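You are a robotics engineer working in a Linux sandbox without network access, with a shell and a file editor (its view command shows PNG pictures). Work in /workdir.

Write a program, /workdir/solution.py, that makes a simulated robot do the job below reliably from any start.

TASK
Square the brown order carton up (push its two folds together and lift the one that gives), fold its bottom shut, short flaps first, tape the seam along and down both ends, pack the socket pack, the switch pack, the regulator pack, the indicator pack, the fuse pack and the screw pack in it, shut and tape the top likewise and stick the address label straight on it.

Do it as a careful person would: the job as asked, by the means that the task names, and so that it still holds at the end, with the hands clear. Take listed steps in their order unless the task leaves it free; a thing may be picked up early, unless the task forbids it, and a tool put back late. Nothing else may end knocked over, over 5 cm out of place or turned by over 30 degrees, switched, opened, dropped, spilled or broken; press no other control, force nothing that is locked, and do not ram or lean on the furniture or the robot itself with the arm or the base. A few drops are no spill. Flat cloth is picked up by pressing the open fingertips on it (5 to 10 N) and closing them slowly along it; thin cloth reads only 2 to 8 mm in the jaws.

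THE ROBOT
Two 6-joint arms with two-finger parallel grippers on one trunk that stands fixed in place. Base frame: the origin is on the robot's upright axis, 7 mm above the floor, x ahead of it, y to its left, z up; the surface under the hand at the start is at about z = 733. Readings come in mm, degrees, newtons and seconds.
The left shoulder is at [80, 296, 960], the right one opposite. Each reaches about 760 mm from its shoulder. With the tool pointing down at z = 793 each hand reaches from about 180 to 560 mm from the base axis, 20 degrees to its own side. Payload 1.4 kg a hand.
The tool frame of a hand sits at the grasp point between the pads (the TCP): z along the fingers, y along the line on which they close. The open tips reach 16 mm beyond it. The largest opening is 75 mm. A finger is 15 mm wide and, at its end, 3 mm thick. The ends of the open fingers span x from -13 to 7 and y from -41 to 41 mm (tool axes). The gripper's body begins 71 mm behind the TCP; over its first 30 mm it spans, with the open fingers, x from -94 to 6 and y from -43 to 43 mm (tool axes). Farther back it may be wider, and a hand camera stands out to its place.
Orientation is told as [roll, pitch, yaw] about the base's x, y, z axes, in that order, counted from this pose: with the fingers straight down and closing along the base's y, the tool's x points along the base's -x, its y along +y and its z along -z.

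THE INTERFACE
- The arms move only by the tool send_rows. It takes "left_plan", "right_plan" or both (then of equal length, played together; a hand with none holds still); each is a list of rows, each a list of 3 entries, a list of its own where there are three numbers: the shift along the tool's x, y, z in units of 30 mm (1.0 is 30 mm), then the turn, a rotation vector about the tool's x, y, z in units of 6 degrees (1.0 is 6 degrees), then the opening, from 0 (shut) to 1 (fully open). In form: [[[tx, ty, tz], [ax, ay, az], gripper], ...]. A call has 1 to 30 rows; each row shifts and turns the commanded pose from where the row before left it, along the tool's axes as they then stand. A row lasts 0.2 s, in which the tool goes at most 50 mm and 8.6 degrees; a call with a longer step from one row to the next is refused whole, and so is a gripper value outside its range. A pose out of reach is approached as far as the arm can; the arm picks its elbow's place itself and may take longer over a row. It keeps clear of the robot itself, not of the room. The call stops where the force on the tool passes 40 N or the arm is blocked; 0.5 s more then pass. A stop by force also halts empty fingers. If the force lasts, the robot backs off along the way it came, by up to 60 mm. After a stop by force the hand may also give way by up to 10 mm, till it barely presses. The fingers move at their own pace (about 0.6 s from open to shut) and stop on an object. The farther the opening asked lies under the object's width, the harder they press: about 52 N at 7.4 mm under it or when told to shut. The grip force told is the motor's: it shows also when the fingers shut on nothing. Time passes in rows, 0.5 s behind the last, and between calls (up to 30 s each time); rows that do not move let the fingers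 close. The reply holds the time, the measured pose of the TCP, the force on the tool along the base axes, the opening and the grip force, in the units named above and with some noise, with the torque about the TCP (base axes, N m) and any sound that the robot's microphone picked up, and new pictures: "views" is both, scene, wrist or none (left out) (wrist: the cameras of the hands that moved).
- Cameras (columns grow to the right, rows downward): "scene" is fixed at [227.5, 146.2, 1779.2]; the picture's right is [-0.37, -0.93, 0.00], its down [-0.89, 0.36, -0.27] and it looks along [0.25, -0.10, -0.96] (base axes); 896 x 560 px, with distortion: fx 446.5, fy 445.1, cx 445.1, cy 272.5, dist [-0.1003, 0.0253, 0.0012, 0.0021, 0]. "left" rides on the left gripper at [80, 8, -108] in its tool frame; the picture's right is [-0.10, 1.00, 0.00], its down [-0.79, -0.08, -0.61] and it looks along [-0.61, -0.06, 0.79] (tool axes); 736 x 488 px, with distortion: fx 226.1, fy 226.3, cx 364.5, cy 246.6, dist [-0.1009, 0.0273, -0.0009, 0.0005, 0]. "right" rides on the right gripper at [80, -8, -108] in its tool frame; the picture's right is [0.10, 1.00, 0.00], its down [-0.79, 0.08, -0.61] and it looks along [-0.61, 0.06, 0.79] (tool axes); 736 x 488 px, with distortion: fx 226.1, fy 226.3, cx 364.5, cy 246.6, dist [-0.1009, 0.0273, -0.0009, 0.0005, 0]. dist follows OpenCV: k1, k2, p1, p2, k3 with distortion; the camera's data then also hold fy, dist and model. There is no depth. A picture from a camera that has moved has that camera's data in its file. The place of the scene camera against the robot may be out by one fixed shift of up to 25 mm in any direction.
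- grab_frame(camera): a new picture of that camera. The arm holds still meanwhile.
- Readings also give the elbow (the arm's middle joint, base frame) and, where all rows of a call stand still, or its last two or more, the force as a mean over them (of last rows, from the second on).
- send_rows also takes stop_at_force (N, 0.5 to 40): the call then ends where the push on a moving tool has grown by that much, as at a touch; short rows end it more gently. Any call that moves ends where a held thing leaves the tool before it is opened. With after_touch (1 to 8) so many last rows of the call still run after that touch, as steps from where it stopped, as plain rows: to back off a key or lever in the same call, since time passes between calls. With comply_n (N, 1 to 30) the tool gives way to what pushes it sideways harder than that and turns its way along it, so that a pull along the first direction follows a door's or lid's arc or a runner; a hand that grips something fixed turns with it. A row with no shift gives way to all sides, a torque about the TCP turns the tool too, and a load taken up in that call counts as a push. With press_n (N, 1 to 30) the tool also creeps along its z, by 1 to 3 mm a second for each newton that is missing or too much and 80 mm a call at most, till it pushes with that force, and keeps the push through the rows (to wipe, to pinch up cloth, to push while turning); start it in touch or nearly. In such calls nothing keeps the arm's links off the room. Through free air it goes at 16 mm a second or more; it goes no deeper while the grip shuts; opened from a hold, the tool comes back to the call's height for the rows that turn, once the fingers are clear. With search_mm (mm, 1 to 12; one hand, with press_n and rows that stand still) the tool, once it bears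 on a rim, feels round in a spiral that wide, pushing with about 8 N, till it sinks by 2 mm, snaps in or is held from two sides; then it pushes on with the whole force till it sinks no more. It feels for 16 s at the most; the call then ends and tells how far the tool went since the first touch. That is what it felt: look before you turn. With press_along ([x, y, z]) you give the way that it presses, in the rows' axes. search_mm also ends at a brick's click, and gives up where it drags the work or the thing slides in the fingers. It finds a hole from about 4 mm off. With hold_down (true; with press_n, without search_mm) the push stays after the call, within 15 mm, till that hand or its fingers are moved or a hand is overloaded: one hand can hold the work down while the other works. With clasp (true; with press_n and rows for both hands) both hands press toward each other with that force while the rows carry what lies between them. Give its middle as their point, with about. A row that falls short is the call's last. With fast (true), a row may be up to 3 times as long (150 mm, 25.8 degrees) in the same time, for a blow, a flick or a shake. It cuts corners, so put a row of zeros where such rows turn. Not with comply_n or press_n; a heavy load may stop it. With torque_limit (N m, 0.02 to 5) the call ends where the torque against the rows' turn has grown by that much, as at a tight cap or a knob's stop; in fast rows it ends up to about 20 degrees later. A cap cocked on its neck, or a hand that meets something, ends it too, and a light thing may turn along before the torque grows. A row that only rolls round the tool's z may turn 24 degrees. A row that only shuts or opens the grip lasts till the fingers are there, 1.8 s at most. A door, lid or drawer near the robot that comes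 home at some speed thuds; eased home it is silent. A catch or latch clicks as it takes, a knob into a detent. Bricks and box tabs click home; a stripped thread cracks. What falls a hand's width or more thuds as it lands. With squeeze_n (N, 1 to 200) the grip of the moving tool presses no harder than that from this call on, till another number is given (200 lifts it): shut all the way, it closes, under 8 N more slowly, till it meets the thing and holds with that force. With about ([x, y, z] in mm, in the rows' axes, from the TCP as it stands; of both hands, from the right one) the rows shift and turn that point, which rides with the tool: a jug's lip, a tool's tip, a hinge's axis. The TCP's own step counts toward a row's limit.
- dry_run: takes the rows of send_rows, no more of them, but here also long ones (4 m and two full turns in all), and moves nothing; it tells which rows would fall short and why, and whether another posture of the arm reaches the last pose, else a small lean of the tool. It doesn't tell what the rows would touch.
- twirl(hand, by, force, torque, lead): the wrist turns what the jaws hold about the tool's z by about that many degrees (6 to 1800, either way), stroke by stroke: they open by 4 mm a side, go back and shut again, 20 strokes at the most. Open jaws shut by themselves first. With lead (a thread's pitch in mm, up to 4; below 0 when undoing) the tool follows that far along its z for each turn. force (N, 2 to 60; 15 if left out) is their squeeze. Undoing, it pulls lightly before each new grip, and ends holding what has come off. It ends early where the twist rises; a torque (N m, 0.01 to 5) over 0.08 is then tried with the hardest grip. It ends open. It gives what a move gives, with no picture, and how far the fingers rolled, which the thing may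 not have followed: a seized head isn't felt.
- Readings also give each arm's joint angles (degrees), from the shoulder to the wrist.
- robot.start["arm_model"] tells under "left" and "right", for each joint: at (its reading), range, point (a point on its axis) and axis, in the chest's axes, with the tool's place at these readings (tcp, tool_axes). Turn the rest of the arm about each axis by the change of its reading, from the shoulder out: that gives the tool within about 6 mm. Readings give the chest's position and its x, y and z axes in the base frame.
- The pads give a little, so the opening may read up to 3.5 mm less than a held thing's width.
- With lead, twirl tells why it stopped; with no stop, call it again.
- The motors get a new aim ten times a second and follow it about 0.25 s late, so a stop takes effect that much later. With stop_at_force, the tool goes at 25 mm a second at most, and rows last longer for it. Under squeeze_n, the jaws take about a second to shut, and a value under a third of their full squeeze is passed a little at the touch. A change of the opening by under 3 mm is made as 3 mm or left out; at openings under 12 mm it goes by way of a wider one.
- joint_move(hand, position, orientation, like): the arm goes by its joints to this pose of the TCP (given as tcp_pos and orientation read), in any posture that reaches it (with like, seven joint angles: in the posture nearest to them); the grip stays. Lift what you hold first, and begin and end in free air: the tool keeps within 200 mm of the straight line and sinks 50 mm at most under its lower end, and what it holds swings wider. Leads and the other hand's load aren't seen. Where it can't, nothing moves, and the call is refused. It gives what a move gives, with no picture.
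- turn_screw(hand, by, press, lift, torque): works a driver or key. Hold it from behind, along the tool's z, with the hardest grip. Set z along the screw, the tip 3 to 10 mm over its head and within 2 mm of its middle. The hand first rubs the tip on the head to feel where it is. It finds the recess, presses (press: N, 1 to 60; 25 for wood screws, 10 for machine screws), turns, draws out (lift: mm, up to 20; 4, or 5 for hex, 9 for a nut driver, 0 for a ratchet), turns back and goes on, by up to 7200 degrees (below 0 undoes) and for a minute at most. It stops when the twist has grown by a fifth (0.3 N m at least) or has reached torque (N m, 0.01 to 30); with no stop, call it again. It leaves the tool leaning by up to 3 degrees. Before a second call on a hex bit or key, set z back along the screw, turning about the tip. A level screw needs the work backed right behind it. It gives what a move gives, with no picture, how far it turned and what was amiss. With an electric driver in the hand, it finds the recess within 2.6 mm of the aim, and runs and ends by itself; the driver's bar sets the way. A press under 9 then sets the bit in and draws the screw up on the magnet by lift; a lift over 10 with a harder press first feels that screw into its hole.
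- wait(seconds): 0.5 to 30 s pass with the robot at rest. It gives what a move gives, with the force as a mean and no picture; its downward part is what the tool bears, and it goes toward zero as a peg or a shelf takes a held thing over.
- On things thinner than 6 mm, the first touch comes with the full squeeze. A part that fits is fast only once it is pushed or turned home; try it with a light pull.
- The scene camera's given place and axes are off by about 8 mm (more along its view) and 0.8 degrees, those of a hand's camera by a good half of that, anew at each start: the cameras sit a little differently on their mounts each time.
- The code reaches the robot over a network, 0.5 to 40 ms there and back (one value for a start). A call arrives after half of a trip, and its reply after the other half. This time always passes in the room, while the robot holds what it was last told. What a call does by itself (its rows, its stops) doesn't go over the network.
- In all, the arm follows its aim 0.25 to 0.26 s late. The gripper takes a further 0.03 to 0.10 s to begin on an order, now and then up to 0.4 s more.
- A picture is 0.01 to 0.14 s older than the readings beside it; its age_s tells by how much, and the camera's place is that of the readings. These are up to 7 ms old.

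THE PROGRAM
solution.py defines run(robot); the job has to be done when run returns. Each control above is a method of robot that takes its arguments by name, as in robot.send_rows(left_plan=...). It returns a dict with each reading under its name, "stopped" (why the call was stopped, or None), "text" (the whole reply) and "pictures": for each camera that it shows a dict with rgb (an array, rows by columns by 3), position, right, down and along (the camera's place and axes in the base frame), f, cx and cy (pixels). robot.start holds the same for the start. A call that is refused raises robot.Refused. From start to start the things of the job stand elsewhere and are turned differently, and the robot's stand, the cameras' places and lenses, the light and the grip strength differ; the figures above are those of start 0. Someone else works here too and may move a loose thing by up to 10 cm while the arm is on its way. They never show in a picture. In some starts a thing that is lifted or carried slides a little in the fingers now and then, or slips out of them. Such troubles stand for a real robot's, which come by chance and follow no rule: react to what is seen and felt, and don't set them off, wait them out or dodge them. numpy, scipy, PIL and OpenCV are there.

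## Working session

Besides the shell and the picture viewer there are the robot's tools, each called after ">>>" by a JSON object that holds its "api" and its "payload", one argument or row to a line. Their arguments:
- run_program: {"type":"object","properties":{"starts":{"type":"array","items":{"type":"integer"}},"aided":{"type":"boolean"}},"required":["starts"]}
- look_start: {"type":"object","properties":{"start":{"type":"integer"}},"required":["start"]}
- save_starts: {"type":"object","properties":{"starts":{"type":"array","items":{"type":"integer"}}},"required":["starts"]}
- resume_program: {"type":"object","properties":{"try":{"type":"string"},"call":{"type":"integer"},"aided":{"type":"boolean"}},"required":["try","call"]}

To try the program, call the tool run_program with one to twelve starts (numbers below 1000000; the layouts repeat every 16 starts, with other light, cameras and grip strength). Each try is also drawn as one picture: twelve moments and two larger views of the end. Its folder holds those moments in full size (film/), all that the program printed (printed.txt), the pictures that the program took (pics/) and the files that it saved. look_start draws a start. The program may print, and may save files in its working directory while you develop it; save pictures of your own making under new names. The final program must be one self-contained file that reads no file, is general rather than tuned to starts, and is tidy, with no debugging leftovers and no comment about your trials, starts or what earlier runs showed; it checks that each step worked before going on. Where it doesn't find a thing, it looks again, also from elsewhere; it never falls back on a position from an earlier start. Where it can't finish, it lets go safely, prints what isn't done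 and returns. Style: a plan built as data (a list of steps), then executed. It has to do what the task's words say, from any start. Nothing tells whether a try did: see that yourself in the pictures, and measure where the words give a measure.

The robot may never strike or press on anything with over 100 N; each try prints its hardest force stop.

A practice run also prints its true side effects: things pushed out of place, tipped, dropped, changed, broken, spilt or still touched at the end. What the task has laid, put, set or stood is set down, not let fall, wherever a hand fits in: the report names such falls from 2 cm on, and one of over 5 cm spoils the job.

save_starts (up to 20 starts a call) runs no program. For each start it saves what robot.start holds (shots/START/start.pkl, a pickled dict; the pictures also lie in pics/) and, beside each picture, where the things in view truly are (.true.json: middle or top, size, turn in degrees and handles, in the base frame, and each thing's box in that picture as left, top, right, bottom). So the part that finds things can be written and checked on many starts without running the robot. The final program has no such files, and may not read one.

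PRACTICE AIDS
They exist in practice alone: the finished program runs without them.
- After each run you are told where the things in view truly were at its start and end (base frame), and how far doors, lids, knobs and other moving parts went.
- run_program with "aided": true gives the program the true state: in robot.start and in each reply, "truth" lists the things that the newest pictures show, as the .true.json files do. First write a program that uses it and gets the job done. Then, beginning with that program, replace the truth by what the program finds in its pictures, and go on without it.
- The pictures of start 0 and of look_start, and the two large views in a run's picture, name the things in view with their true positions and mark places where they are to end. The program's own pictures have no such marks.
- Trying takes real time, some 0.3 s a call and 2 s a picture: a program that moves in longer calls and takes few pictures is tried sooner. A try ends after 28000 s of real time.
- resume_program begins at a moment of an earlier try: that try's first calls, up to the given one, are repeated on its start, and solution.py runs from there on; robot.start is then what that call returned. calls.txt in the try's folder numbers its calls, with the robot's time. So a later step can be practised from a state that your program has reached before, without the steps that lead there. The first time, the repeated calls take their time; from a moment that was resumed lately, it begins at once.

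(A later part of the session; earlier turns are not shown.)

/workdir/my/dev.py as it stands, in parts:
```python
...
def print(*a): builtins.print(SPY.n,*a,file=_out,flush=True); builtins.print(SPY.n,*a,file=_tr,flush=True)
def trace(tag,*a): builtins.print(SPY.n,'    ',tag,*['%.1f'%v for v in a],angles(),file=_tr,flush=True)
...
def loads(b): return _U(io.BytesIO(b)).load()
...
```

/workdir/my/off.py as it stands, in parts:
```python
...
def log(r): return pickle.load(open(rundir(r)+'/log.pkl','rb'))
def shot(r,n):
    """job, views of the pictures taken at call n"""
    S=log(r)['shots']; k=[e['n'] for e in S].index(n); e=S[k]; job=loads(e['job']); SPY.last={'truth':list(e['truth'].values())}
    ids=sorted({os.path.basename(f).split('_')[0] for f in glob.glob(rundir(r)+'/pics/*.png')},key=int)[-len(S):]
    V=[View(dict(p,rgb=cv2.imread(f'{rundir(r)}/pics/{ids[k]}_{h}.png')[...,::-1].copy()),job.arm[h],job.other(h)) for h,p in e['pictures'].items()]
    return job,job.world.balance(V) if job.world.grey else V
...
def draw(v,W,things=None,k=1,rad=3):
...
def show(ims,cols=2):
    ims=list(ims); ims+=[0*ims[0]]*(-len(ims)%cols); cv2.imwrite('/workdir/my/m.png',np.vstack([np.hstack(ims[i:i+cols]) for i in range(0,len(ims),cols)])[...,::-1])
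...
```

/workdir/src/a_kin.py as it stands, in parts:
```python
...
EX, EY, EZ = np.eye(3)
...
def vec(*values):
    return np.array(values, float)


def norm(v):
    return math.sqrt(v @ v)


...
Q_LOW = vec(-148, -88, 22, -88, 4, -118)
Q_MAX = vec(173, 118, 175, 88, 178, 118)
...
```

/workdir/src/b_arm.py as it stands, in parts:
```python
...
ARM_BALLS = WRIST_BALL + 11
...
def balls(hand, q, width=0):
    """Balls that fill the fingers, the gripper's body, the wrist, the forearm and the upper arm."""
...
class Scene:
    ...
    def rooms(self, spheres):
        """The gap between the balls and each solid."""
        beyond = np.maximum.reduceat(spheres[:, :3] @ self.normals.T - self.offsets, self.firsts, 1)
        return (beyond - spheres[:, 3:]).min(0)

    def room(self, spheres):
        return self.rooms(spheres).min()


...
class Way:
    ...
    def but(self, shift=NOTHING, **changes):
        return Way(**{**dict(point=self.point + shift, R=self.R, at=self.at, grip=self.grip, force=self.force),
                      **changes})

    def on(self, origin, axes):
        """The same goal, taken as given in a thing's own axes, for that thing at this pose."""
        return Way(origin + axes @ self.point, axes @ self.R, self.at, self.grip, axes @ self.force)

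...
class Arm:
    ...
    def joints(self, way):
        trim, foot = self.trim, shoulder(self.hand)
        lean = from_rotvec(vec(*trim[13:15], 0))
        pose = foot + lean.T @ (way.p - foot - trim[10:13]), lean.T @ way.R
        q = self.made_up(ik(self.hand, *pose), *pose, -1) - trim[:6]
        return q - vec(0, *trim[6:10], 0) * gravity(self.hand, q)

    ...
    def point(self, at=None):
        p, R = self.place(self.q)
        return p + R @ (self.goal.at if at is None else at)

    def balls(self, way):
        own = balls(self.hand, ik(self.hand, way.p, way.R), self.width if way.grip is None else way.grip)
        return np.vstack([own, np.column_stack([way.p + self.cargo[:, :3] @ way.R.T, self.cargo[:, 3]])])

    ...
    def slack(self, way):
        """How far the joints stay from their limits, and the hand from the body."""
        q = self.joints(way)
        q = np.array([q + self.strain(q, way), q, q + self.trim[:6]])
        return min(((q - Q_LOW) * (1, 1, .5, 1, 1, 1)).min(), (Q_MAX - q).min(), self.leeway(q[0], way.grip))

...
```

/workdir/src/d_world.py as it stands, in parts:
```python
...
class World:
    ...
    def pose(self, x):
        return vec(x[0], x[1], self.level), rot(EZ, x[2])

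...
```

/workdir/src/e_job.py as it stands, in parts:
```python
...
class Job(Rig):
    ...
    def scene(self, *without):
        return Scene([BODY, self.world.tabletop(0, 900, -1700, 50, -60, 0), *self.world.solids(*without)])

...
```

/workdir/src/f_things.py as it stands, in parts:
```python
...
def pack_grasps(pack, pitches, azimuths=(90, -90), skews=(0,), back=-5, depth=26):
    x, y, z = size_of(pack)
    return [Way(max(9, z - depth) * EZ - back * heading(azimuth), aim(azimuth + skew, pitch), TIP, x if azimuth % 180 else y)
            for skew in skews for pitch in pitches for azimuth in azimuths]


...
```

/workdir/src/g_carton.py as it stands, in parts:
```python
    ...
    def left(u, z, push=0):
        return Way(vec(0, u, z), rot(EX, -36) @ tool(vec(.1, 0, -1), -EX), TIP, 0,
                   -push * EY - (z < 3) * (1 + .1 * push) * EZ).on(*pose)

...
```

```bash
cd /workdir && cat my/dev.py; ls runs/093_start126/ runs/093_start126/film; sed -n 40,48p runs/093_start126/calls.txt | cut -c1-250; cat my/v1.py
```

```text
# ======== dev wrapper
import builtins, pickle, base64, io, time, resource, types
np.set_printoptions(precision=0,suppress=True,linewidth=200,formatter={'float':lambda v:'%.0f'%v})
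VERBOSE=False
_out=open('out.txt','w'); _tr=open('trace.txt','w')
def print(*a): builtins.print(SPY.n,*a,file=_out,flush=True); builtins.print(SPY.n,*a,file=_tr,flush=True)
def trace(tag,*a): builtins.print(SPY.n,'    ',tag,*['%.1f'%v for v in a],angles(),file=_tr,flush=True)
def peek(job,*hands): job.shoot(*hands)
def snap(job): job.call('send_rows',left_plan=[[[0,0,0],[0,0,0],job.left.grip/75]],views='scene'); SPY.log.append(dict(n=SPY.n,truth=now()))
class Spy:
    def __init__(s,robot): s.robot=robot; s.n=0; s.start=s.last=robot.start; s.Refused=robot.Refused; s.T={t['name']:t for t in robot.start.get('truth') or []}; s.log=[]; s.job=None; s.pic=0
    def __getattr__(s,name):
        def call(**kw):
            r=getattr(s.robot,name)(**kw); s.n+=1; s.last=r
            extra=[l[:150] for l in r['text'].split('\n') if l and not l.startswith(('time','left_','right_','chest','truth','pictures','stops so far')) and 'joints allow' not in l and len(l)<400 and '.png' not in l]
            if extra and all(l.startswith('heard: rip') for l in extra): trace(str(extra))
            elif extra and not r.get('pictures'): print('  >>',extra)
            for t in r.get('truth') or []: s.T[t['name']]=t
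            return r
        return call
def now(): return {t['name']:t for t in SPY.last.get('truth') or []}
def angles():
    return ' '.join(''.join(w[0] for w in n.split()[3:5])+'%d'%round(t['now']) for n,t in sorted(now().items(),key=lambda k:k[0][::-1]) if 'now' in t and abs(t['now'])>1.5 and 'back wall' not in n and 'right wall' not in n)
def walls():
    T=now(); g=lambda n:vec(*T.get('brown order carton '+n,{}).get('centre',(0,0,0)))
    d=g('left top flap')-g('left wall'); return '%s %s turn %d'%(g('left wall'),g('right wall'),bearing((d[0],-d[2])))
def tpose(T,thing):
    t=T.get({'carton':'brown order carton','tape gun':'red tape gun','label feeder':'address label'}.get(thing.name,thing.name))
    if t is None: return None
    c,y=vec(*t['centre']),t['yaw']
    if thing.name=='carton': return vec(*(c+heading(y+90)*(0,76.75,28.5,-76.75)[thing.world.stance])[:2],y+90)
    if thing.name=='tape gun': return vec(*(c-rot(EZ,y)@vec(93,18.5,0))[:2],y)
    return vec(*c[:2],y+90*(thing.name=='label feeder'))
def togauge(p,g): return vec(*(rot(EZ,g[2])[:2,:2]@(p[:2]-(450,100))+(450,100)+g[:2]),p[2]+g[2])
def gauge(W,T):
    th=[t for t in W.packs+[W.carton,W.feeder] if tpose(T,t) is not None]; A=np.array([tpose(T,t) for t in th]); B=np.array([t.x[:2] for t in th])
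    g=solve(lambda g:(np.array([togauge(a,g)[:2] for a in A])-B).ravel(),vec(*np.median(B-A[:,:2],0),0),vec(30,30,2),3,6)[0]
    return vec(*g,W.level-T['socket pack']['foot_top_z'][0])
def terr(thing,T):
    p=tpose(T,thing); g=getattr(thing.world,'gauge',None)
    if p is None or g is None: return ''
    if thing.holder:
        o,A=thing.pose(); t=T[{'tape gun':'red tape gun'}.get(thing.name,thing.name)]; c=vec(*togauge(vec(*t['centre']),g)[:2],t['centre'][2]+g[3])
        return 'held err %s'%((o+A@(vec(93,18.5,29) if thing.name=='tape gun' else thing.weight[1])-c)@A)
    e=thing.x[:3]-togauge(p,g); e[2]=wrap(e[2],180); return 'err %s'%e
def note(world,thing,before,fit):
    e=terr(thing,now()); d=(thing.x-before)[:3]
    line=('   see',thing.name.split()[0],thing.x,'d',d,'%.2f'%fit,e,angles() if thing.name=='carton' else 'STANDS %s'%(size_of(thing),) if thing in world.packs and stands(thing) else '')
    big=fit<.35 and not thing.holder or abs(d).max()>12 or (e and max(abs(int(v)) for v in e[e.index('[')+1:-1].split())>5)
    print(*line) if big else builtins.print(SPY.n,*line,file=_tr,flush=True)
class _P(pickle.Pickler):
    def persistent_id(s,o):
        if isinstance(o,Spy): return 'SPY'
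        if isinstance(o,(type,types.FunctionType)) and o is not partial and globals().get(o.__name__) is o: return o.__name__
class _U(pickle.Unpickler):
    def persistent_load(s,k): return globals()[k]
def dumps(o): f=io.BytesIO(); _P(f).dump(o); return f.getvalue()
def loads(b): return _U(io.BytesIO(b)).load()
def _pictures(job,hands,old=Rig.pictures):
    P=old(job,hands); heard,job.heard=job.heard,''
    SPY.log.append(dict(n=SPY.n,job=dumps(job),truth=now(),pictures={h:{k:v for k,v in p.items() if k!='rgb'} for h,p in P.items()})); job.heard=heard
    return P
Rig.pictures=_pictures
STATES=[]; LAST=99; FIRST=None
def before(job,i): pass
def after(job): pass
def run(robot):
    global SPY
    SPY=Spy(robot); plan=make_plan(); first=0; t0=time.time(); saved=[]
    if STATES:
        st=min((pickle.loads(base64.b64decode(s)) for s in STATES),key=lambda s:abs(s['time']-robot.start['time'])+sum(abs(s['tcp'][h]-robot.start[h+'_tcp_pos']).max() for h in HANDS))
        job,first,SPY.n=loads(st['job']),st['next'] if FIRST is None else FIRST,st['n']
        print('resumed',round(st['time']-robot.start['time'],1),[st['tcp'][h]-robot.start[h+'_tcp_pos'] for h in HANDS])
        for a in job.arm.values(): a.read(robot.start)
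        J=Job(SPY)
        for o,n in [(job,J),(job.world,J.world)]+[(a,b) for a in job.world.packs+job.world.things for b in J.world.things if a.name==b.name]:
            for k,v in vars(n).items(): vars(o).setdefault(k,v)
    else: job=Job(SPY)
    SPY.job=job
    try:
        for i,step in list(enumerate(plan))[first:LAST+1]:
            SPY.step=i; print('==',i,step[0],'t%d real %d'%(SPY.last['time'],time.time()-t0)); before(job,i)
            if not carry_out(job,step): print('FAILED'); return
            if i==0 and SPY.T:
                W=job.world; W.gauge=gauge(W,SPY.T); print('  gauge',W.gauge,'corner',W.corner,'station',job.station,*[terr(t,SPY.T)[4:] for t in W.things])
            job.heard=''; saved.append(dict(job=dumps(job),next=i+1,n=SPY.n,time=SPY.last['time'],tcp={h:a.told[0] for h,a in job.arm.items()}))
        after(job)
    except SystemExit: pass
    finally:
        print('== end t%d real %d'%(SPY.last['time'],time.time()-t0)); pickle.dump(dict(states=saved,shots=SPY.log),open('log.pkl','wb'))
runs/093_start126/:
calls.txt
film
film.png
log.pkl
out.txt
pics
printed.txt
solution.py
trace.txt

runs/093_start126/film:
00_0s.png
01_20s.png
02_40s.png
03_82s.png
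04_101s.png
05_125s.png
06_161s.png
07_199s.png
08_240s.png
09_271s.png
10_321s.png
11_364s.png
40 101.6 s send_rows
41 107.9 s send_rows
42 108.6 s send_rows
43 110.4 s send_rows
44 116.5 s send_rows
45 117.2 s send_rows
46 118.5 s send_rows
47 119.3 s joint_move
48 120.0 s joint_move
from off import *
r=sys.argv[1]; ims=[]
for a in sys.argv[2:]:
    n,h=int(a[:-1]),a[-1]; job,V=shot(r,n)
    for v in V:
        if v.arm.hand[0]==h.lower(): ims.append(draw(v,job.world,rad=0) if h.isupper() else v.rgb.copy())
show(ims)
```

```bash
cd /workdir && cat src/b_arm.py
```

```text
# ---------------------------------------------------------------- soft-arm control

STIFFNESS = np.radians([80, 80, 80, 10, 10, 10])    # N m a degree
FRICTION = vec(.28, .62, .56, .5, .45, .4)          # degrees of lag that move a joint
FLEX = vec(.04, .04, .04, .1, .1, .1)               # share of the lag that no encoder sees
# Joint offsets, sag of joints 2 to 5, shift and tilt of the arm's foot, shift and turn of its camera.
TRIM = np.concatenate([np.zeros(6), (.04, .05, .6, .9), np.zeros(11)])
TRIM_SPREAD = vec(1, 1, 1, 5, 2, 4, .1, .1, .3, .3, 4, 4, 4, 1, 1, 5, 5, 5, .4, .4, .4)
# Balls (x, y, z, radius in the tool's axes) that fill a finger, and the gripper's body with its camera.
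FINGER = np.array([(0, 1, 11, 4), (-8, 4, -10, 9), (-8, 14, -50, 14), (-42, 14, -45, 14), (-78, 14, -62, 14)])
PALM = np.array([(x, y, -84, 19) for x in (-12, -44, -76) for y in (-25, 25)]
                + [(-44, 0, -125, 30), (82, 0, -112, 16), (52, 0, -118, 14)])
TIP_BALLS, WRIST_BALL = 4, 2 * len(FINGER) + len(PALM)
ARM_BALLS = WRIST_BALL + 11


class Trouble(Exception):
    """A step did not do what it was meant to."""


def balls(hand, q, width=0):
    """Balls that fill the fingers, the gripper's body, the wrist, the forearm and the upper arm."""
    p, R, (_, root, elbow, cuff, wrist, _), axes = chain(hand, q)
    finger = FINGER + (0, width / 2, 0, 0)
    local = np.vstack([np.hstack([finger, finger * (1, -1, 1, 1)]).reshape(-1, 4), PALM])
    arm = [(*wrist, 31), (*(wrist + 62 * SIDE[hand] * axes[4]), 34), (*cuff, 42)]
    arm += [(*(cuff + (elbow - cuff) * t), 38) for t in (.25, .5, .75)]
    arm += [(*(elbow + (root - elbow) * t), 55) for t in (0, .2, .4, .6, .8)]
    return np.vstack([np.column_stack([p + local[:, :3] @ R.T, local[:, 3]]), arm])


def apart(a, b):
    """The least gap between two sets of balls."""
    return (np.linalg.norm(a[:, None, :3] - b[:, :3], axis=-1) - a[:, 3:] - b[:, 3]).min()


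class Scene:
    """Convex solids that the arms have to keep clear of."""

    def __init__(self, solids):
        normals, offsets = zip(*map(faces, solids))
        self.normals, self.offsets = np.vstack(normals), np.concatenate(offsets)
        self.firsts = np.cumsum([0, *map(len, offsets)])[:-1]

    def rooms(self, spheres):
        """The gap between the balls and each solid."""
        beyond = np.maximum.reduceat(spheres[:, :3] @ self.normals.T - self.offsets, self.firsts, 1)
        return (beyond - spheres[:, 3:]).min(0)

    def room(self, spheres):
        return self.rooms(spheres).min()


# The trunk; and the trunk, the mast and the shoulders with the margin that the robot keeps from them.
BODY = block(-100, 145, -425, 425, 600, 890)
GUARD = Scene([BODY, block(-100, 167, -435, 435, 600, 862), prism(disc(-38, 0, 35, 8), 600, 1800),
               *(prism(disc(*shoulder(hand)[:2], 70, 8), 600, 1025) for hand in HANDS)])


class Way:
    """A goal for a hand: its point `at` lies on `point` and pushes there with `force`."""

    def __init__(self, point, R, at=NOTHING, grip=None, force=NOTHING):
        self.point, self.R, self.at, self.grip, self.force = point, R, at, grip, force
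        self.p = point - R @ at

    def but(self, shift=NOTHING, **changes):
        return Way(**{**dict(point=self.point + shift, R=self.R, at=self.at, grip=self.grip, force=self.force),
                      **changes})

    def on(self, origin, axes):
        """The same goal, taken as given in a thing's own axes, for that thing at this pose."""
        return Way(origin + axes @ self.point, axes @ self.R, self.at, self.grip, axes @ self.force)

    def toward(self, other, t):
        start = self.p + self.R @ other.at
        return Way(start + (other.point - start) * t, from_rotvec(rotvec(other.R @ self.R.T) * t) @ self.R,
                   other.at, other.grip, self.force + (other.force - self.force) * t)


def listed(route):
    return route if isinstance(route, list) else [route]


class Arm:
    """Turns readings into true places, and true goals and pushes into commands."""

    def __init__(self, hand, reply):
        self.hand, self.trim, self.lead = hand, TRIM.copy(), np.zeros(6)
        self.unload()
        self.read(reply, True)
        self.grip = min(75, self.width)

    def unload(self):
        """The load is a weight and its place in the tool's axes; the cargo is the balls that fill what is held."""
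        self.load, self.cargo = (0, NOTHING), np.zeros((0, 4))

    def read(self, reply, halted=False):
        self.reading = {"position": reply[self.hand + "_tcp_pos"], "orientation": reply[self.hand + "_orientation"],
                        "like": reply[self.hand + "_joint angles"]}
        self.told = vec(*self.reading["position"]), from_rpy(self.reading["orientation"])
        self.width = reply[self.hand + "_grip_width"]
        if halted:
            self.sent = self.told
        q = ik(self.hand, *self.told)
        self.lag = ik(self.hand, *self.sent) - q
        self.q = q - FLEX * self.lag
        if halted:
            self.rest()

    def rest(self):
        self.goal, self.q_goal = self.posture(self.q), self.q

    def made_up(self, q, p, R, sense):
        """The robot makes up for a wrist offset by a shift of the tool, as far as a small change of the joints can."""
        change = ik(self.hand, p + sense * 3.6 * self.trim[3] * EX, R) - q
        return q + change / max(1, abs(change).max() / 7.8)

    def place(self, q):
        trim, foot = self.trim, shoulder(self.hand)
        q = q + trim[:6] + vec(0, *trim[6:10], 0) * gravity(self.hand, q)
        p, R = fk(self.hand, self.made_up(q, *fk(self.hand, q), 1))
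        lean = from_rotvec(vec(*trim[13:15], 0))
        return foot + trim[10:13] + lean @ (p - foot), lean @ R

    def joints(self, way):
        trim, foot = self.trim, shoulder(self.hand)
        lean = from_rotvec(vec(*trim[13:15], 0))
        pose = foot + lean.T @ (way.p - foot - trim[10:13]), lean.T @ way.R
        q = self.made_up(ik(self.hand, *pose), *pose, -1) - trim[:6]
        return q - vec(0, *trim[6:10], 0) * gravity(self.hand, q)

    def posture(self, q, grip=None):
        return Way(*self.place(np.array(q, float)), grip=grip)

    def point(self, at=None):
        p, R = self.place(self.q)
        return p + R @ (self.goal.at if at is None else at)

    def balls(self, way):
        own = balls(self.hand, ik(self.hand, way.p, way.R), self.width if way.grip is None else way.grip)
        return np.vstack([own, np.column_stack([way.p + self.cargo[:, :3] @ way.R.T, self.cargo[:, 3]])])

    def leeway(self, q, grip):
        """How far the hand stays from where the robot would stop it for its own body's sake."""
        return GUARD.room(balls(self.hand, q, self.width if grip is None else grip)[:WRIST_BALL + 3])

    def slack(self, way):
        """How far the joints stay from their limits, and the hand from the body."""
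        q = self.joints(way)
        q = np.array([q + self.strain(q, way), q, q + self.trim[:6]])
        return min(((q - Q_LOW) * (1, 1, .5, 1, 1, 1)).min(), (Q_MAX - q).min(), self.leeway(q[0], way.grip))

    def strain(self, q, way):
        """How far the command has to lie beyond the goal to give its push and carry the load."""
        weight, middle = self.load
        torque = joint_torques(self.hand, q, way.force, way.at) + joint_torques(self.hand, q, EZ * weight, middle)
        return torque / STIFFNESS * (1 + FLEX)

    def aims(self, ways):
        aims = [ik(self.hand, *self.sent)]
        worst = (0,)  #DEV
        for way in ways:
            q = self.joints(way)
            self.lead = np.clip(self.lead + 3 * (q - self.q_goal), -FRICTION, FRICTION)
            self.q_goal, self.goal = q, way
            wanted = q + self.strain(q, way) + self.lead
            aims.append(np.clip(wanted, Q_LOW, Q_MAX))
            worst = max(worst, (abs(aims[-1] - wanted).max(), tuple(wanted.round()), tuple(way.point.round())))  #DEV
        if worst[0] > .5: print('  !limit', self.hand, *map(np.array, worst[1:]))  #DEV
        return aims

    def stride(self, qa, qb):
        """The length of a step, as a share of the longest row."""
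        (p, R), (r, S) = fk(self.hand, qa), fk(self.hand, qb)
        return max(norm(p - r) / 46, angle(R, S) / 8)

    def row(self, q, grip):
        (p0, R0), (p, R) = self.sent, fk(self.hand, q)
        self.sent = p, R
        self.grip = self.grip if grip is None else grip
        return [(R0.T @ (p - p0) / 30).tolist(), (rotvec(R0.T @ R) / 6).tolist(), float(np.clip(self.grip / 75, 0, 1))]

    def steps(self, a, b, speed, turn):
        strain = self.strain(self.joints(b), b) - self.strain(self.joints(a), a)
        far = max(norm(b.p - a.p), norm(b.point - a.p - a.R @ b.at))
        pushing = abs(strain / vec(1, 1, 1, 3, 3, 3)).max()
        return max(1, math.ceil(max(far / speed, angle(a.R, b.R) / turn) + pushing))

    def swing(self, route, speed, turn):
        path = []
        for a, b in zip([self.goal] + route, route):
            qa, qb = self.joints(a), self.joints(b)
            ways = [self.posture(q) for q in np.linspace(qa, qb, 13)]
            pace = max(max(norm(u.p - v.p) / speed, angle(u.R, v.R) / turn) for u, v in zip(ways, ways[1:]))
            path += [self.posture(q, b.grip) for q in np.linspace(qa, qb, math.ceil(12 * pace) + 1)[1:-1]] + [b]
        return [way.but(grip=None) if i < 2 and (way.grip or 0) > self.grip else way
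                for i, way in enumerate(path[:-1])] + path[-1:]


class Rig:
    """Both arms together. Speeds are in millimetres and degrees a row."""

    def __init__(self, robot):
        self.robot, self.heard = robot, ""
        self.arm = {hand: Arm(hand, robot.start) for hand in HANDS}
        self.left, self.right = self.arm.values()

    def play(self, paths, **options):
        count = max(map(len, paths.values()))
        paths = {hand: (path + path[-1:] * count)[:count] for hand, path in paths.items()}
        aims = {hand: self.arm[hand].aims(path) for hand, path in paths.items()}
        beats = []
        for i in range(count):
            stride = max(self.arm[hand].stride(q[i], q[i + 1]) for hand, q in aims.items())
            parts = 1 if stride < 1 else math.ceil(1.3 * stride)
            beats += [(i, (k + 1) / parts) for k in range(parts)]
        for first in range(0, len(beats), 30):
            reply = self.call("send_rows", **options, **{
                hand + "_plan": [self.arm[hand].row(q[i] + (q[i + 1] - q[i]) * t, paths[hand][i].grip)
                                 for i, t in beats[first:first + 30]] for hand, q in aims.items()})
        return reply

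    def call(self, control, **arguments):
        try:
            reply = getattr(self.robot, control)(**arguments)
        except self.robot.Refused as refusal:
            for arm in self.arm.values():
                arm.sent = arm.told
            raise Trouble(f"the robot refused a move: {refusal}") from None
        self.heard += "".join(line for line in reply["text"].splitlines() if line.startswith("heard"))
        stopped = reply["stopped"] or ("out of reach" in reply["text"] and "a pose was out of reach")
        for arm in self.arm.values():
            arm.read(reply, bool(stopped))
        if stopped:
            raise Trouble(stopped)
        return reply

    def move(self, speed=30, turn=6, **routes):
        """Straight legs through each hand's ways; the hands keep in step."""
        routes = {hand: [self.arm[hand].goal] + listed(route) for hand, route in routes.items()}
        paths = {hand: [] for hand in routes}
        for i in range(1, max(map(len, routes.values()))):
            legs = {hand: (route + route[-1:] * i)[i - 1:i + 1] for hand, route in routes.items()}
            count = max(self.arm[hand].steps(a, b, speed, turn) for hand, (a, b) in legs.items())
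            for hand, (a, b) in legs.items():
                paths[hand] += [a.toward(b, (k + 1) / count) for k in range(count)]
        self.play(paths)

    def swing(self, speed=38, turn=6.8, **routes):
        """By the joints, for long ways through free air."""
        self.play({hand: self.arm[hand].swing(listed(route), speed, turn) for hand, route in routes.items()})

    def jaws(self, hand, grip, rows=4, **options):
        self.play({hand: [self.arm[hand].goal.but(grip=grip)] * rows}, **options)

    def pictures(self, hands):
        return self.play({hand: [self.arm[hand].goal] for hand in hands}, views="wrist")["pictures"]

    def wait(self, seconds):
        self.call("wait", seconds=seconds)

    def anchor(self):
        """Rows are steps from the last command; this makes that command known again after a stop."""
        for hand, arm in self.arm.items():
            arm.sent = arm.told
            self.call("joint_move", hand=hand, **arm.reading)
```

```bash
cd /workdir/my && cat > /tmp/v.py <<'E'
import sys; sys.path.insert(0,'/workdir/my')
from off import *
ims=[]
for r,n in (('093_start126',42),('093_start113',106),('093_start113',110)):
    job,V=shot(r,n); ims.append(draw(V[0],job.world,rad=0))
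    print(job.left.width, job.left.goal.point, job.left.point(), job.left.q)
S=log('093_start125')['shots']; print([e['n'] for e in S if 255<e['n']<285])
for e in S:
    if 255<e['n']<285 and 'socket pack' in e['truth']: print(e['n'],e['truth']['socket pack']['centre'],e['truth']['socket pack']['yaw'])
S=log('093_start126')['shots']
for e in S:
    if 28<e['n']<60 and 'socket pack' in e['truth']: print(e['n'],e['truth']['socket pack'])
ims.append(cv2.resize(cv2.imread('/workdir/runs/093_start126/film/05_125s.png')[...,::-1],(736,488)))
show(ims)
E
python3 /tmp/v.py | cut -c1-300; sed -n 44,46p ../runs/093_start126/calls.txt; ls ../runs/093_start113/film
```

```text
75.1 [415 284 832] [414 282 831] [-2 25 106 49 92 79]
75.1 [651 -6 820] [650 -7 818] [22 62 67 8 86 86]
74.8 [618 73 825] [615 74 817] [15 50 90 -4 81 81]
[257, 261, 263, 271, 273, 275, 277, 279]
257 [413.0, 646.0, 766.0] 135.0
261 [413.0, 646.0, 766.0] 135.0
263 [413.0, 646.0, 766.0] 135.0
271 [467.0, 627.0, 766.0] 134.0
273 [467.0, 627.0, 766.0] 134.0
275 [467.0, 627.0, 766.0] 134.0
277 [467.0, 627.0, 766.0] 134.0
279 [467.0, 627.0, 766.0] 134.0
29 {'name': 'socket pack', 'centre': [414.0, 280.0, 766.0], 'size': [50.0, 62.0, 44.0], 'yaw': -98.0, 'tilt': 0, 'foot_top_z': [744.0, 788.0]}
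31 {'name': 'socket pack', 'centre': [414.0, 280.0, 766.0], 'size': [50.0, 62.0, 44.0], 'yaw': -98.0, 'tilt': 0, 'foot_top_z': [744.0, 788.0]}
40 {'name': 'socket pack', 'centre': [414.0, 280.0, 766.0], 'size': [50.0, 62.0, 44.0], 'yaw': -98.0, 'tilt': 0, 'foot_top_z': [744.0, 788.0]}
42 {'name': 'socket pack', 'centre': [414.0, 280.0, 766.0], 'size': [50.0, 62.0, 44.0], 'yaw': -98.0, 'tilt': 0, 'foot_top_z': [744.0, 788.0]}
50 {'name': 'socket pack', 'centre': [442.0, 284.0, 775.0], 'size': [50.0, 62.0, 44.0], 'yaw': -96.0, 'tilt': 90, 'foot_top_z': [744.0, 806.0]}
52 {'name': 'socket pack', 'centre': [442.0, 284.0, 775.0], 'size': [50.0, 62.0, 44.0], 'yaw': -96.0, 'tilt': 90, 'foot_top_z': [744.0, 806.0]}
55 {'name': 'socket pack', 'centre': [442.0, 284.0, 775.0], 'size': [50.0, 62.0, 44.0], 'yaw': -96.0, 'tilt': 90, 'foot_top_z': [744.0, 806.0]}
57 {'name': 'socket pack', 'centre': [442.0, 284.0, 775.0], 'size': [50.0, 62.0, 44.0], 'yaw': -96.0, 'tilt': 90, 'foot_top_z': [744.0, 806.0]}
59 {'name': 'socket pack', 'centre': [442.0, 284.0, 775.0], 'size': [50.0, 62.0, 44.0], 'yaw': -96.0, 'tilt': 90, 'foot_top_z': [744.0, 806.0]}
44 116.5 s send_rows
45 117.2 s send_rows
46 118.5 s send_rows
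00_0s.png
01_27s.png
02_82s.png
03_122s.png
04_161s.png
05_203s.png
06_259s.png
07_332s.png
08_424s.png
09_604s.png
10_750s.png
11_921s.png
```

View /workdir/my/m.png

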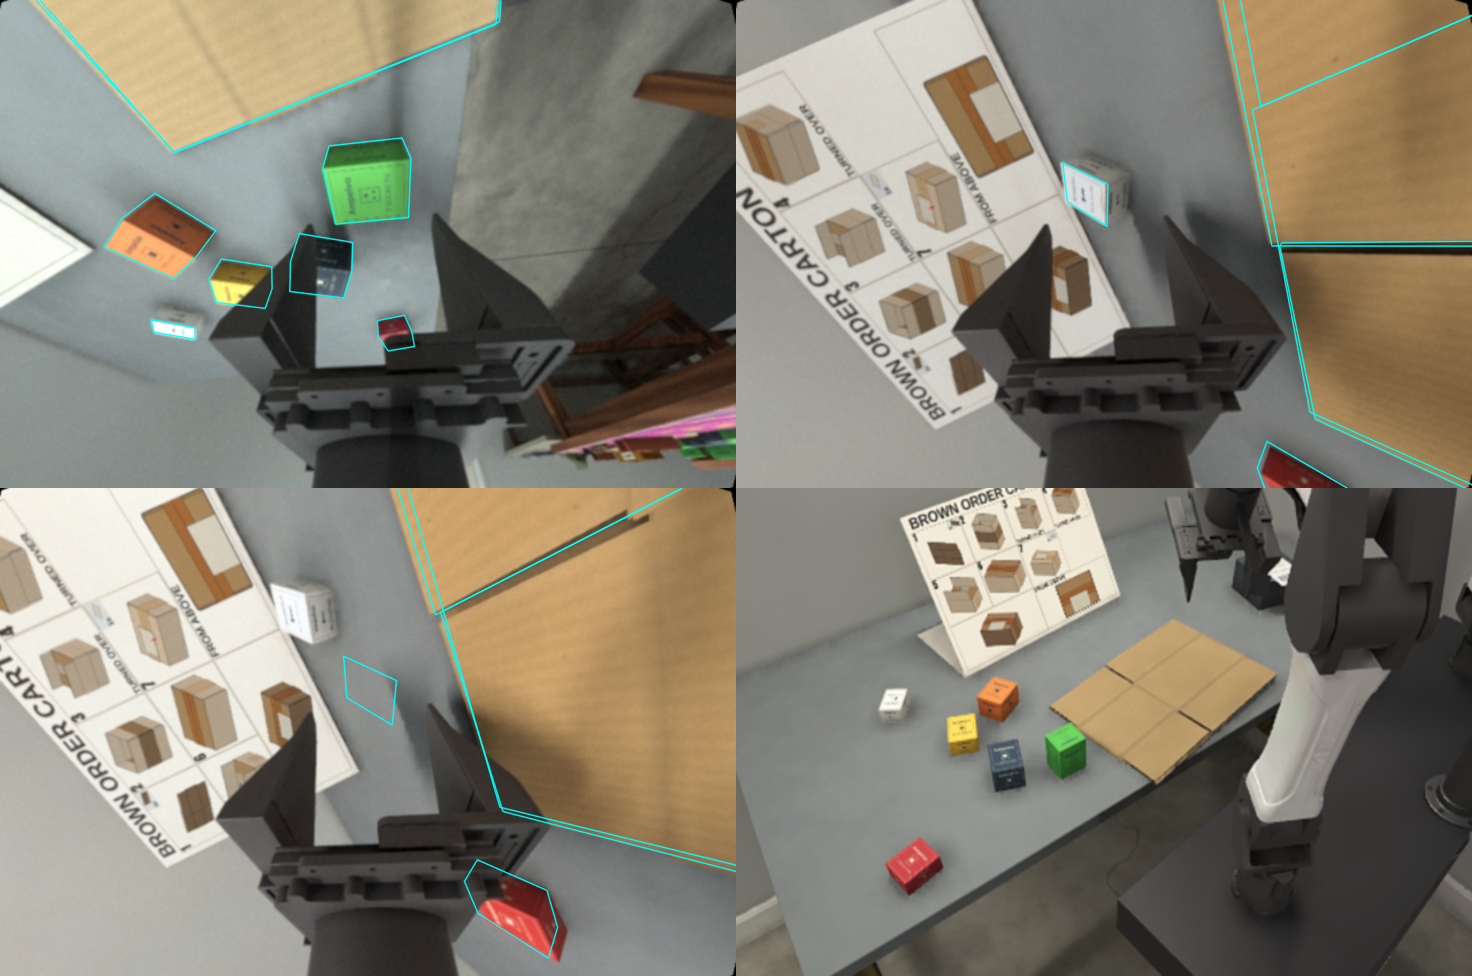

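```bash
cd /workdir/my && sed -n 1,206p ../src/a_kin.py | grep -n "^TIP\|^PAD\|^CAMERA\|Q_LOW\|Q_MAX\|def aim" -A2 | head -40; cat > /tmp/v.py <<'E'
import sys; sys.path.insert(0,'/workdir/my')
from off import *
job,V=shot('093_start113',106); W=job.world; p=W.packs[-1]; sc=job.scene(p); A=job.left
print(p.x,W.board.x,'pitch',math.degrees(math.asin(-A.goal.R[2,2])), A.trim[:10])
for pitch in (58,53,48,44,40):
  for depth,back in ((26,-5),(14,-5),(14,8),(12,14)):
    g=pack_grasps(p,[pitch],[-90],depth=depth,back=back)[0]; w=g.on(*p.pose()).but(grip=g.grip+20)
    print(pitch,depth,back,'slack %.0f'%A.slack(w),A.joints(w),'room %.0f %.0f'%(sc.room(A.balls(w)[4:ARM_BALLS]),sc.room(A.balls(w.but(8*EZ))[:ARM_BALLS])),sc.rooms(A.balls(w)[4:ARM_BALLS]).argmin())
print(Q_LOW,Q_MAX)
E
python3 /tmp/v.py; grep -h -A3 "  draw" ../runs/0[89]*/trace.txt | grep -v "^--" | grep -c draw; cat t4.py
```

```text
76:def aim(azimuth, pitch, roll=0):
77-    """Tool axes with the fingers pitched below a compass direction, camera underneath."""
78-    e, (c, s) = heading(azimuth), cs(pitch)
--
142:Q_LOW = vec(-148, -88, 22, -88, 4, -118)
143:Q_MAX = vec(173, 118, 175, 88, 178, 118)
144-UPPER, FORE, FORE_BEND, WRIST, HAND, CRANK = 264.0, 252.24, 13.76, 74.0, 166.3, 44.0
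145:TIP = vec(0, 0, 15)
146:PAD = vec(5, 0, 15)
147:CAMERA = vec(80, 0, -108)
148-
149-
[687 -24 55] [754 -33 1] pitch 44.0 [0 0 0 -2 0 1 0 0 0 1]
58 26 -5 slack -47 [27 87 -72 49 85 -8] room 18 19 0
58 14 -5 slack -47 [27 87 -73 50 85 -8] room 19 20 0
58 14 8 slack -41 [26 87 -60 50 85 -8] room 19 20 0
58 12 14 slack -38 [26 86 -54 50 85 -8] room 19 20 0
53 26 -5 slack -37 [26 88 -51 43 84 -8] room 18 18 0
53 14 -5 slack -37 [26 88 -52 44 84 -8] room 18 19 0
53 14 8 slack -31 [26 87 -39 44 84 -8] room 18 19 0
53 12 14 slack -28 [26 87 -33 44 84 -8] room 18 19 0
48 26 -5 slack -27 [26 89 -32 37 83 -7] room 17 17 0
48 14 -5 slack -27 [26 89 -32 38 83 -7] room 17 18 0
48 14 8 slack -21 [26 88 -19 38 83 -7] room 17 18 0
48 12 14 slack -18 [26 88 -13 38 83 -7] room 18 18 0
44 26 -5 slack -19 [26 90 -17 32 83 -7] room 16 16 0
44 14 -5 slack -19 [26 90 -17 33 83 -7] room 16 17 0
44 14 8 slack -13 [26 90 -4 33 83 -7] room 16 17 0
44 12 14 slack -10 [26 89 2 33 83 -7] room 17 17 0
40 26 -5 slack -12 [26 91 -3 27 82 -6] room 14 15 0
40 14 -5 slack -12 [26 91 -3 28 82 -6] room 15 16 0
40 14 8 slack -3 [26 88 16 25 82 -6] room 7 15 6
40 12 14 slack 2 [26 84 26 21 82 -7] room 10 17 6
[-148 -88 22 -88 4 -118] [173 118 175 88 178 118]
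130
from off import *
import off
for s in map(int,sys.argv[1:]):
    t0=time.time(); A,V,T=load(s); W=World(A); W.survey(V); W.gauge=gauge(W,T)
    print(s,'%ds'%(time.time()-t0),W.gauge,max(abs(int(v)) for t in W.things for v in terr(t,T)[5:-1].split()),[p.name for p in W.packs if stands(p)],*['%.2f'%refine(t,V,W.things) for t in W.things[1:]],flush=True)
```

```bash
cd /workdir/my && cat dr.py | head -30; cat > /tmp/v.py <<'E'
import sys,re; sys.path.insert(0,'/workdir/my')
from off import *
for d in sorted(glob.glob('/workdir/runs/0[89]*/trace.txt')):
    r=d.split('/')[-2]
    if r<'085': continue
    L=[l for l in open(d) if '  draw' in l][:4]
    if not L: continue
    try: S=log(r)['shots']
    except Exception: continue
    for l in L:
        n=int(l.split()[0]); name=' '.join(l.split()[2:4]); E=[e for e in S if e['n']>n][:2]
        if len(E)<2 or any(name not in e['truth'] for e in E): continue
        j=loads(E[0]['job']); j2=loads(E[1]['job']); p,p2=([p for p in k.world.packs if p.name==name][0] for k in (j,j2))
        a,b=(vec(*e['truth'][name]['centre'])[:2] for e in E)
        print(r,name[:5],a,'r %.0f'%norm(a-(80,296)),'pitch %.0f'%math.degrees(math.asin(-j.left.goal.R[2,2])),'roll',np.sign(j.left.goal.R[2,1]),'want',p2.x[:2]-p.x[:2],'got',b-a)
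E
python3 /tmp/v.py
```

```text
from off import *
import glob,re
for d in sorted(glob.glob('/workdir/runs/08[2-9]_*')+glob.glob('/workdir/runs/09*')):
    L=open(d+'/trace.txt').read().split('\n'); r=d.split('/')[-1]
    for i,l in enumerate(L):
        if ' draw ' in l:
            sees=[m for m in L[i+1:i+8] if ' see ' in m][:2]
            n=int(sees[0].split()[0])
            try: job,V=shot(r,n)
            except Exception as e: print(r,l,e); continue
            g=job.left.goal; z=g.R[:,2]; pitch=-math.degrees(math.asin(z[2])); 
            R0=aim(bearing(z),pitch); roll=rotvec(R0.T@g.R)[2]
            a,b=[np.array(list(map(float,re.search(r'\[(.*?)\]',m).group(1).split()))) for m in sees]
            print(r,l.split()[2],a,'pitch %d roll %d'%(round(pitch),round(roll)),'moved',(b-a)[:3] if len(b)==3 else '?', 'q',job.left.q_goal,'trim',job.left.trim[:6], 'dist %d'%norm(a[:2]-(60,300)))
085_start49 regul [672 69] r 634 pitch 50 roll 1.0 want [-45 99] got [-43 94]
085_start49 screw [688 -26] r 688 pitch 42 roll 1.0 want [-58 91] got [-4 7]
085_start49 screw [684 -19] r 681 pitch 42 roll 1.0 want [-62 90] got [-5 6]
085_start49 screw [679 -13] r 674 pitch 42 roll 1.0 want [-62 89] got [-3 5]
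085_start56 indic [718 209] r 644 pitch 50 roll 1.0 want [-107 11] got [-105 18]
085_start59 regul [658 535] r 625 pitch 50 roll 1.0 want [0 0] got [0 0]
085_start59 screw [717 488] r 665 pitch 50 roll 1.0 want [-90 -62] got [-90 -54]
086_start61 fuse  [709 97] r 660 pitch 50 roll 1.0 want [-91 58] got [-90 57]
086_start62 screw [749 438] r 684 pitch 42 roll 1.0 want [-104 -19] got [-9 -1]
086_start62 screw [740 437] r 675 pitch 42 roll 1.0 want [-109 -18] got [-5 -1]
086_start62 screw [735 436] r 670 pitch 50 roll 1.0 want [-110 -19] got [-111 -17]
086_start65 regul [672 69] r 634 pitch 50 roll 1.0 want [-45 98] got [-42 94]
086_start65 screw [688 -26] r 688 pitch 42 roll 1.0 want [-58 91] got [-6 11]
086_start65 screw [682 -15] r 678 pitch 42 roll 1.0 want [-61 88] got [-6 8]
086_start65 screw [676 -7] r 669 pitch 42 roll 1.0 want [-61 88] got [-3 5]
086_start72 indic [718 209] r 644 pitch 50 roll 1.0 want [-108 11] got [-106 18]
086_start75 regul [670 584] r 657 pitch 50 roll 1.0 want [-97 -48] got [-99 -42]
086_start75 screw [717 488] r 665 pitch 35 roll -1.0 want [-90 -59] got [-78 -47]
086_start75 screw [639 441] r 577 pitch 60 roll -1.0 want [-60 -91] got [-54 -88]
087_start61 fuse  [709 97] r 660 pitch 50 roll 1.0 want [-91 58] got [-90 57]
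087_start65 regul [672 69] r 634 pitch 50 roll 1.0 want [-45 98] got [-44 97]
087_start65 screw [688 -26] r 688 pitch 42 roll 1.0 want [-58 91] got [-2 4]
087_start65 screw [686 -22] r 684 pitch 42 roll 1.0 want [-60 89] got [-3 4]
087_start65 screw [683 -18] r 680 pitch 42 roll 1.0 want [-61 90] got [-5 6]
087_start75 regul [670 584] r 657 pitch 50 roll 1.0 want [-96 -48] got [37 36]
087_start75 regul [707 620] r 706 pitch 35 roll -1.0 want [-103 -44] got [-64 -27]
087_start75 screw [717 488] r 665 pitch 35 roll -1.0 want [5 -0] got [-65 -38]
087_start77 fuse  [709 97] r 660 pitch 50 roll 1.0 want [-91 58] got [-91 58]
087_start78 screw [749 438] r 684 pitch 42 roll 1.0 want [-104 -20] got [-6 -1]
087_start78 screw [743 437] r 678 pitch 42 roll 1.0 want [-109 -19] got [-5 -1]
087_start78 screw [738 436] r 673 pitch 42 roll -1.0 want [-98 -43] got [-5 -3]
087_start78 screw [733 433] r 667 pitch 50 roll -1.0 want [-85 -74] got [-82 -68]
088_start65 regul [672 69] r 634 pitch 38 roll -1.0 want [-43 100] got [-46 97]
088_start65 screw [688 -26] r 688 pitch 38 roll -1.0 want [-58 92] got [-61 87]
089_start75 regul [707 620] r 706 pitch 38 roll -1.0 want [0 0] got [0 0]
089_start75 screw [717 488] r 665 pitch 32 roll 1.0 want [-89 -58] got [-2 -1]
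089_start75 screw [715 487] r 663 pitch 32 roll 1.0 want [-98 -54] got [-94 -51]
089_start75 screw [621 436] r 559 pitch 38 roll 1.0 want [-32 -103] got [-32 -99]
090_start72 indic [718 209] r 644 pitch 38 roll -1.0 want [-106 13] got [-111 9]
092_start108 screw [595 283] r 515 pitch 67 roll 0.0 want [0 0] got [0 0]
093_start113 regul [672 69] r 634 pitch 50 roll 1.0 want [-44 98] got [-41 94]
093_start113 screw [688 -26] r 688 pitch 44 roll -1.0 want [-57 92] got [-3 4]
093_start113 screw [685 -22] r 683 pitch 44 roll -1.0 want [-62 90] got [-1 2]
093_start113 screw [684 -20] r 682 pitch 44 roll -1.0 want [-62 90] got [-2 3]
093_start120 indic [718 209] r 644 pitch 50 roll 1.0 want [-108 12] got [-107 20]
093_start123 regul [670 584] r 657 pitch 50 roll 1.0 want [-96 -49] got [-98 -44]
093_start123 screw [717 488] r 665 pitch 50 roll 1.0 want [-90 -62] got [-92 -51]
093_start125 fuse  [709 97] r 660 pitch 50 roll 1.0 want [-91 58] got [-93 57]
```

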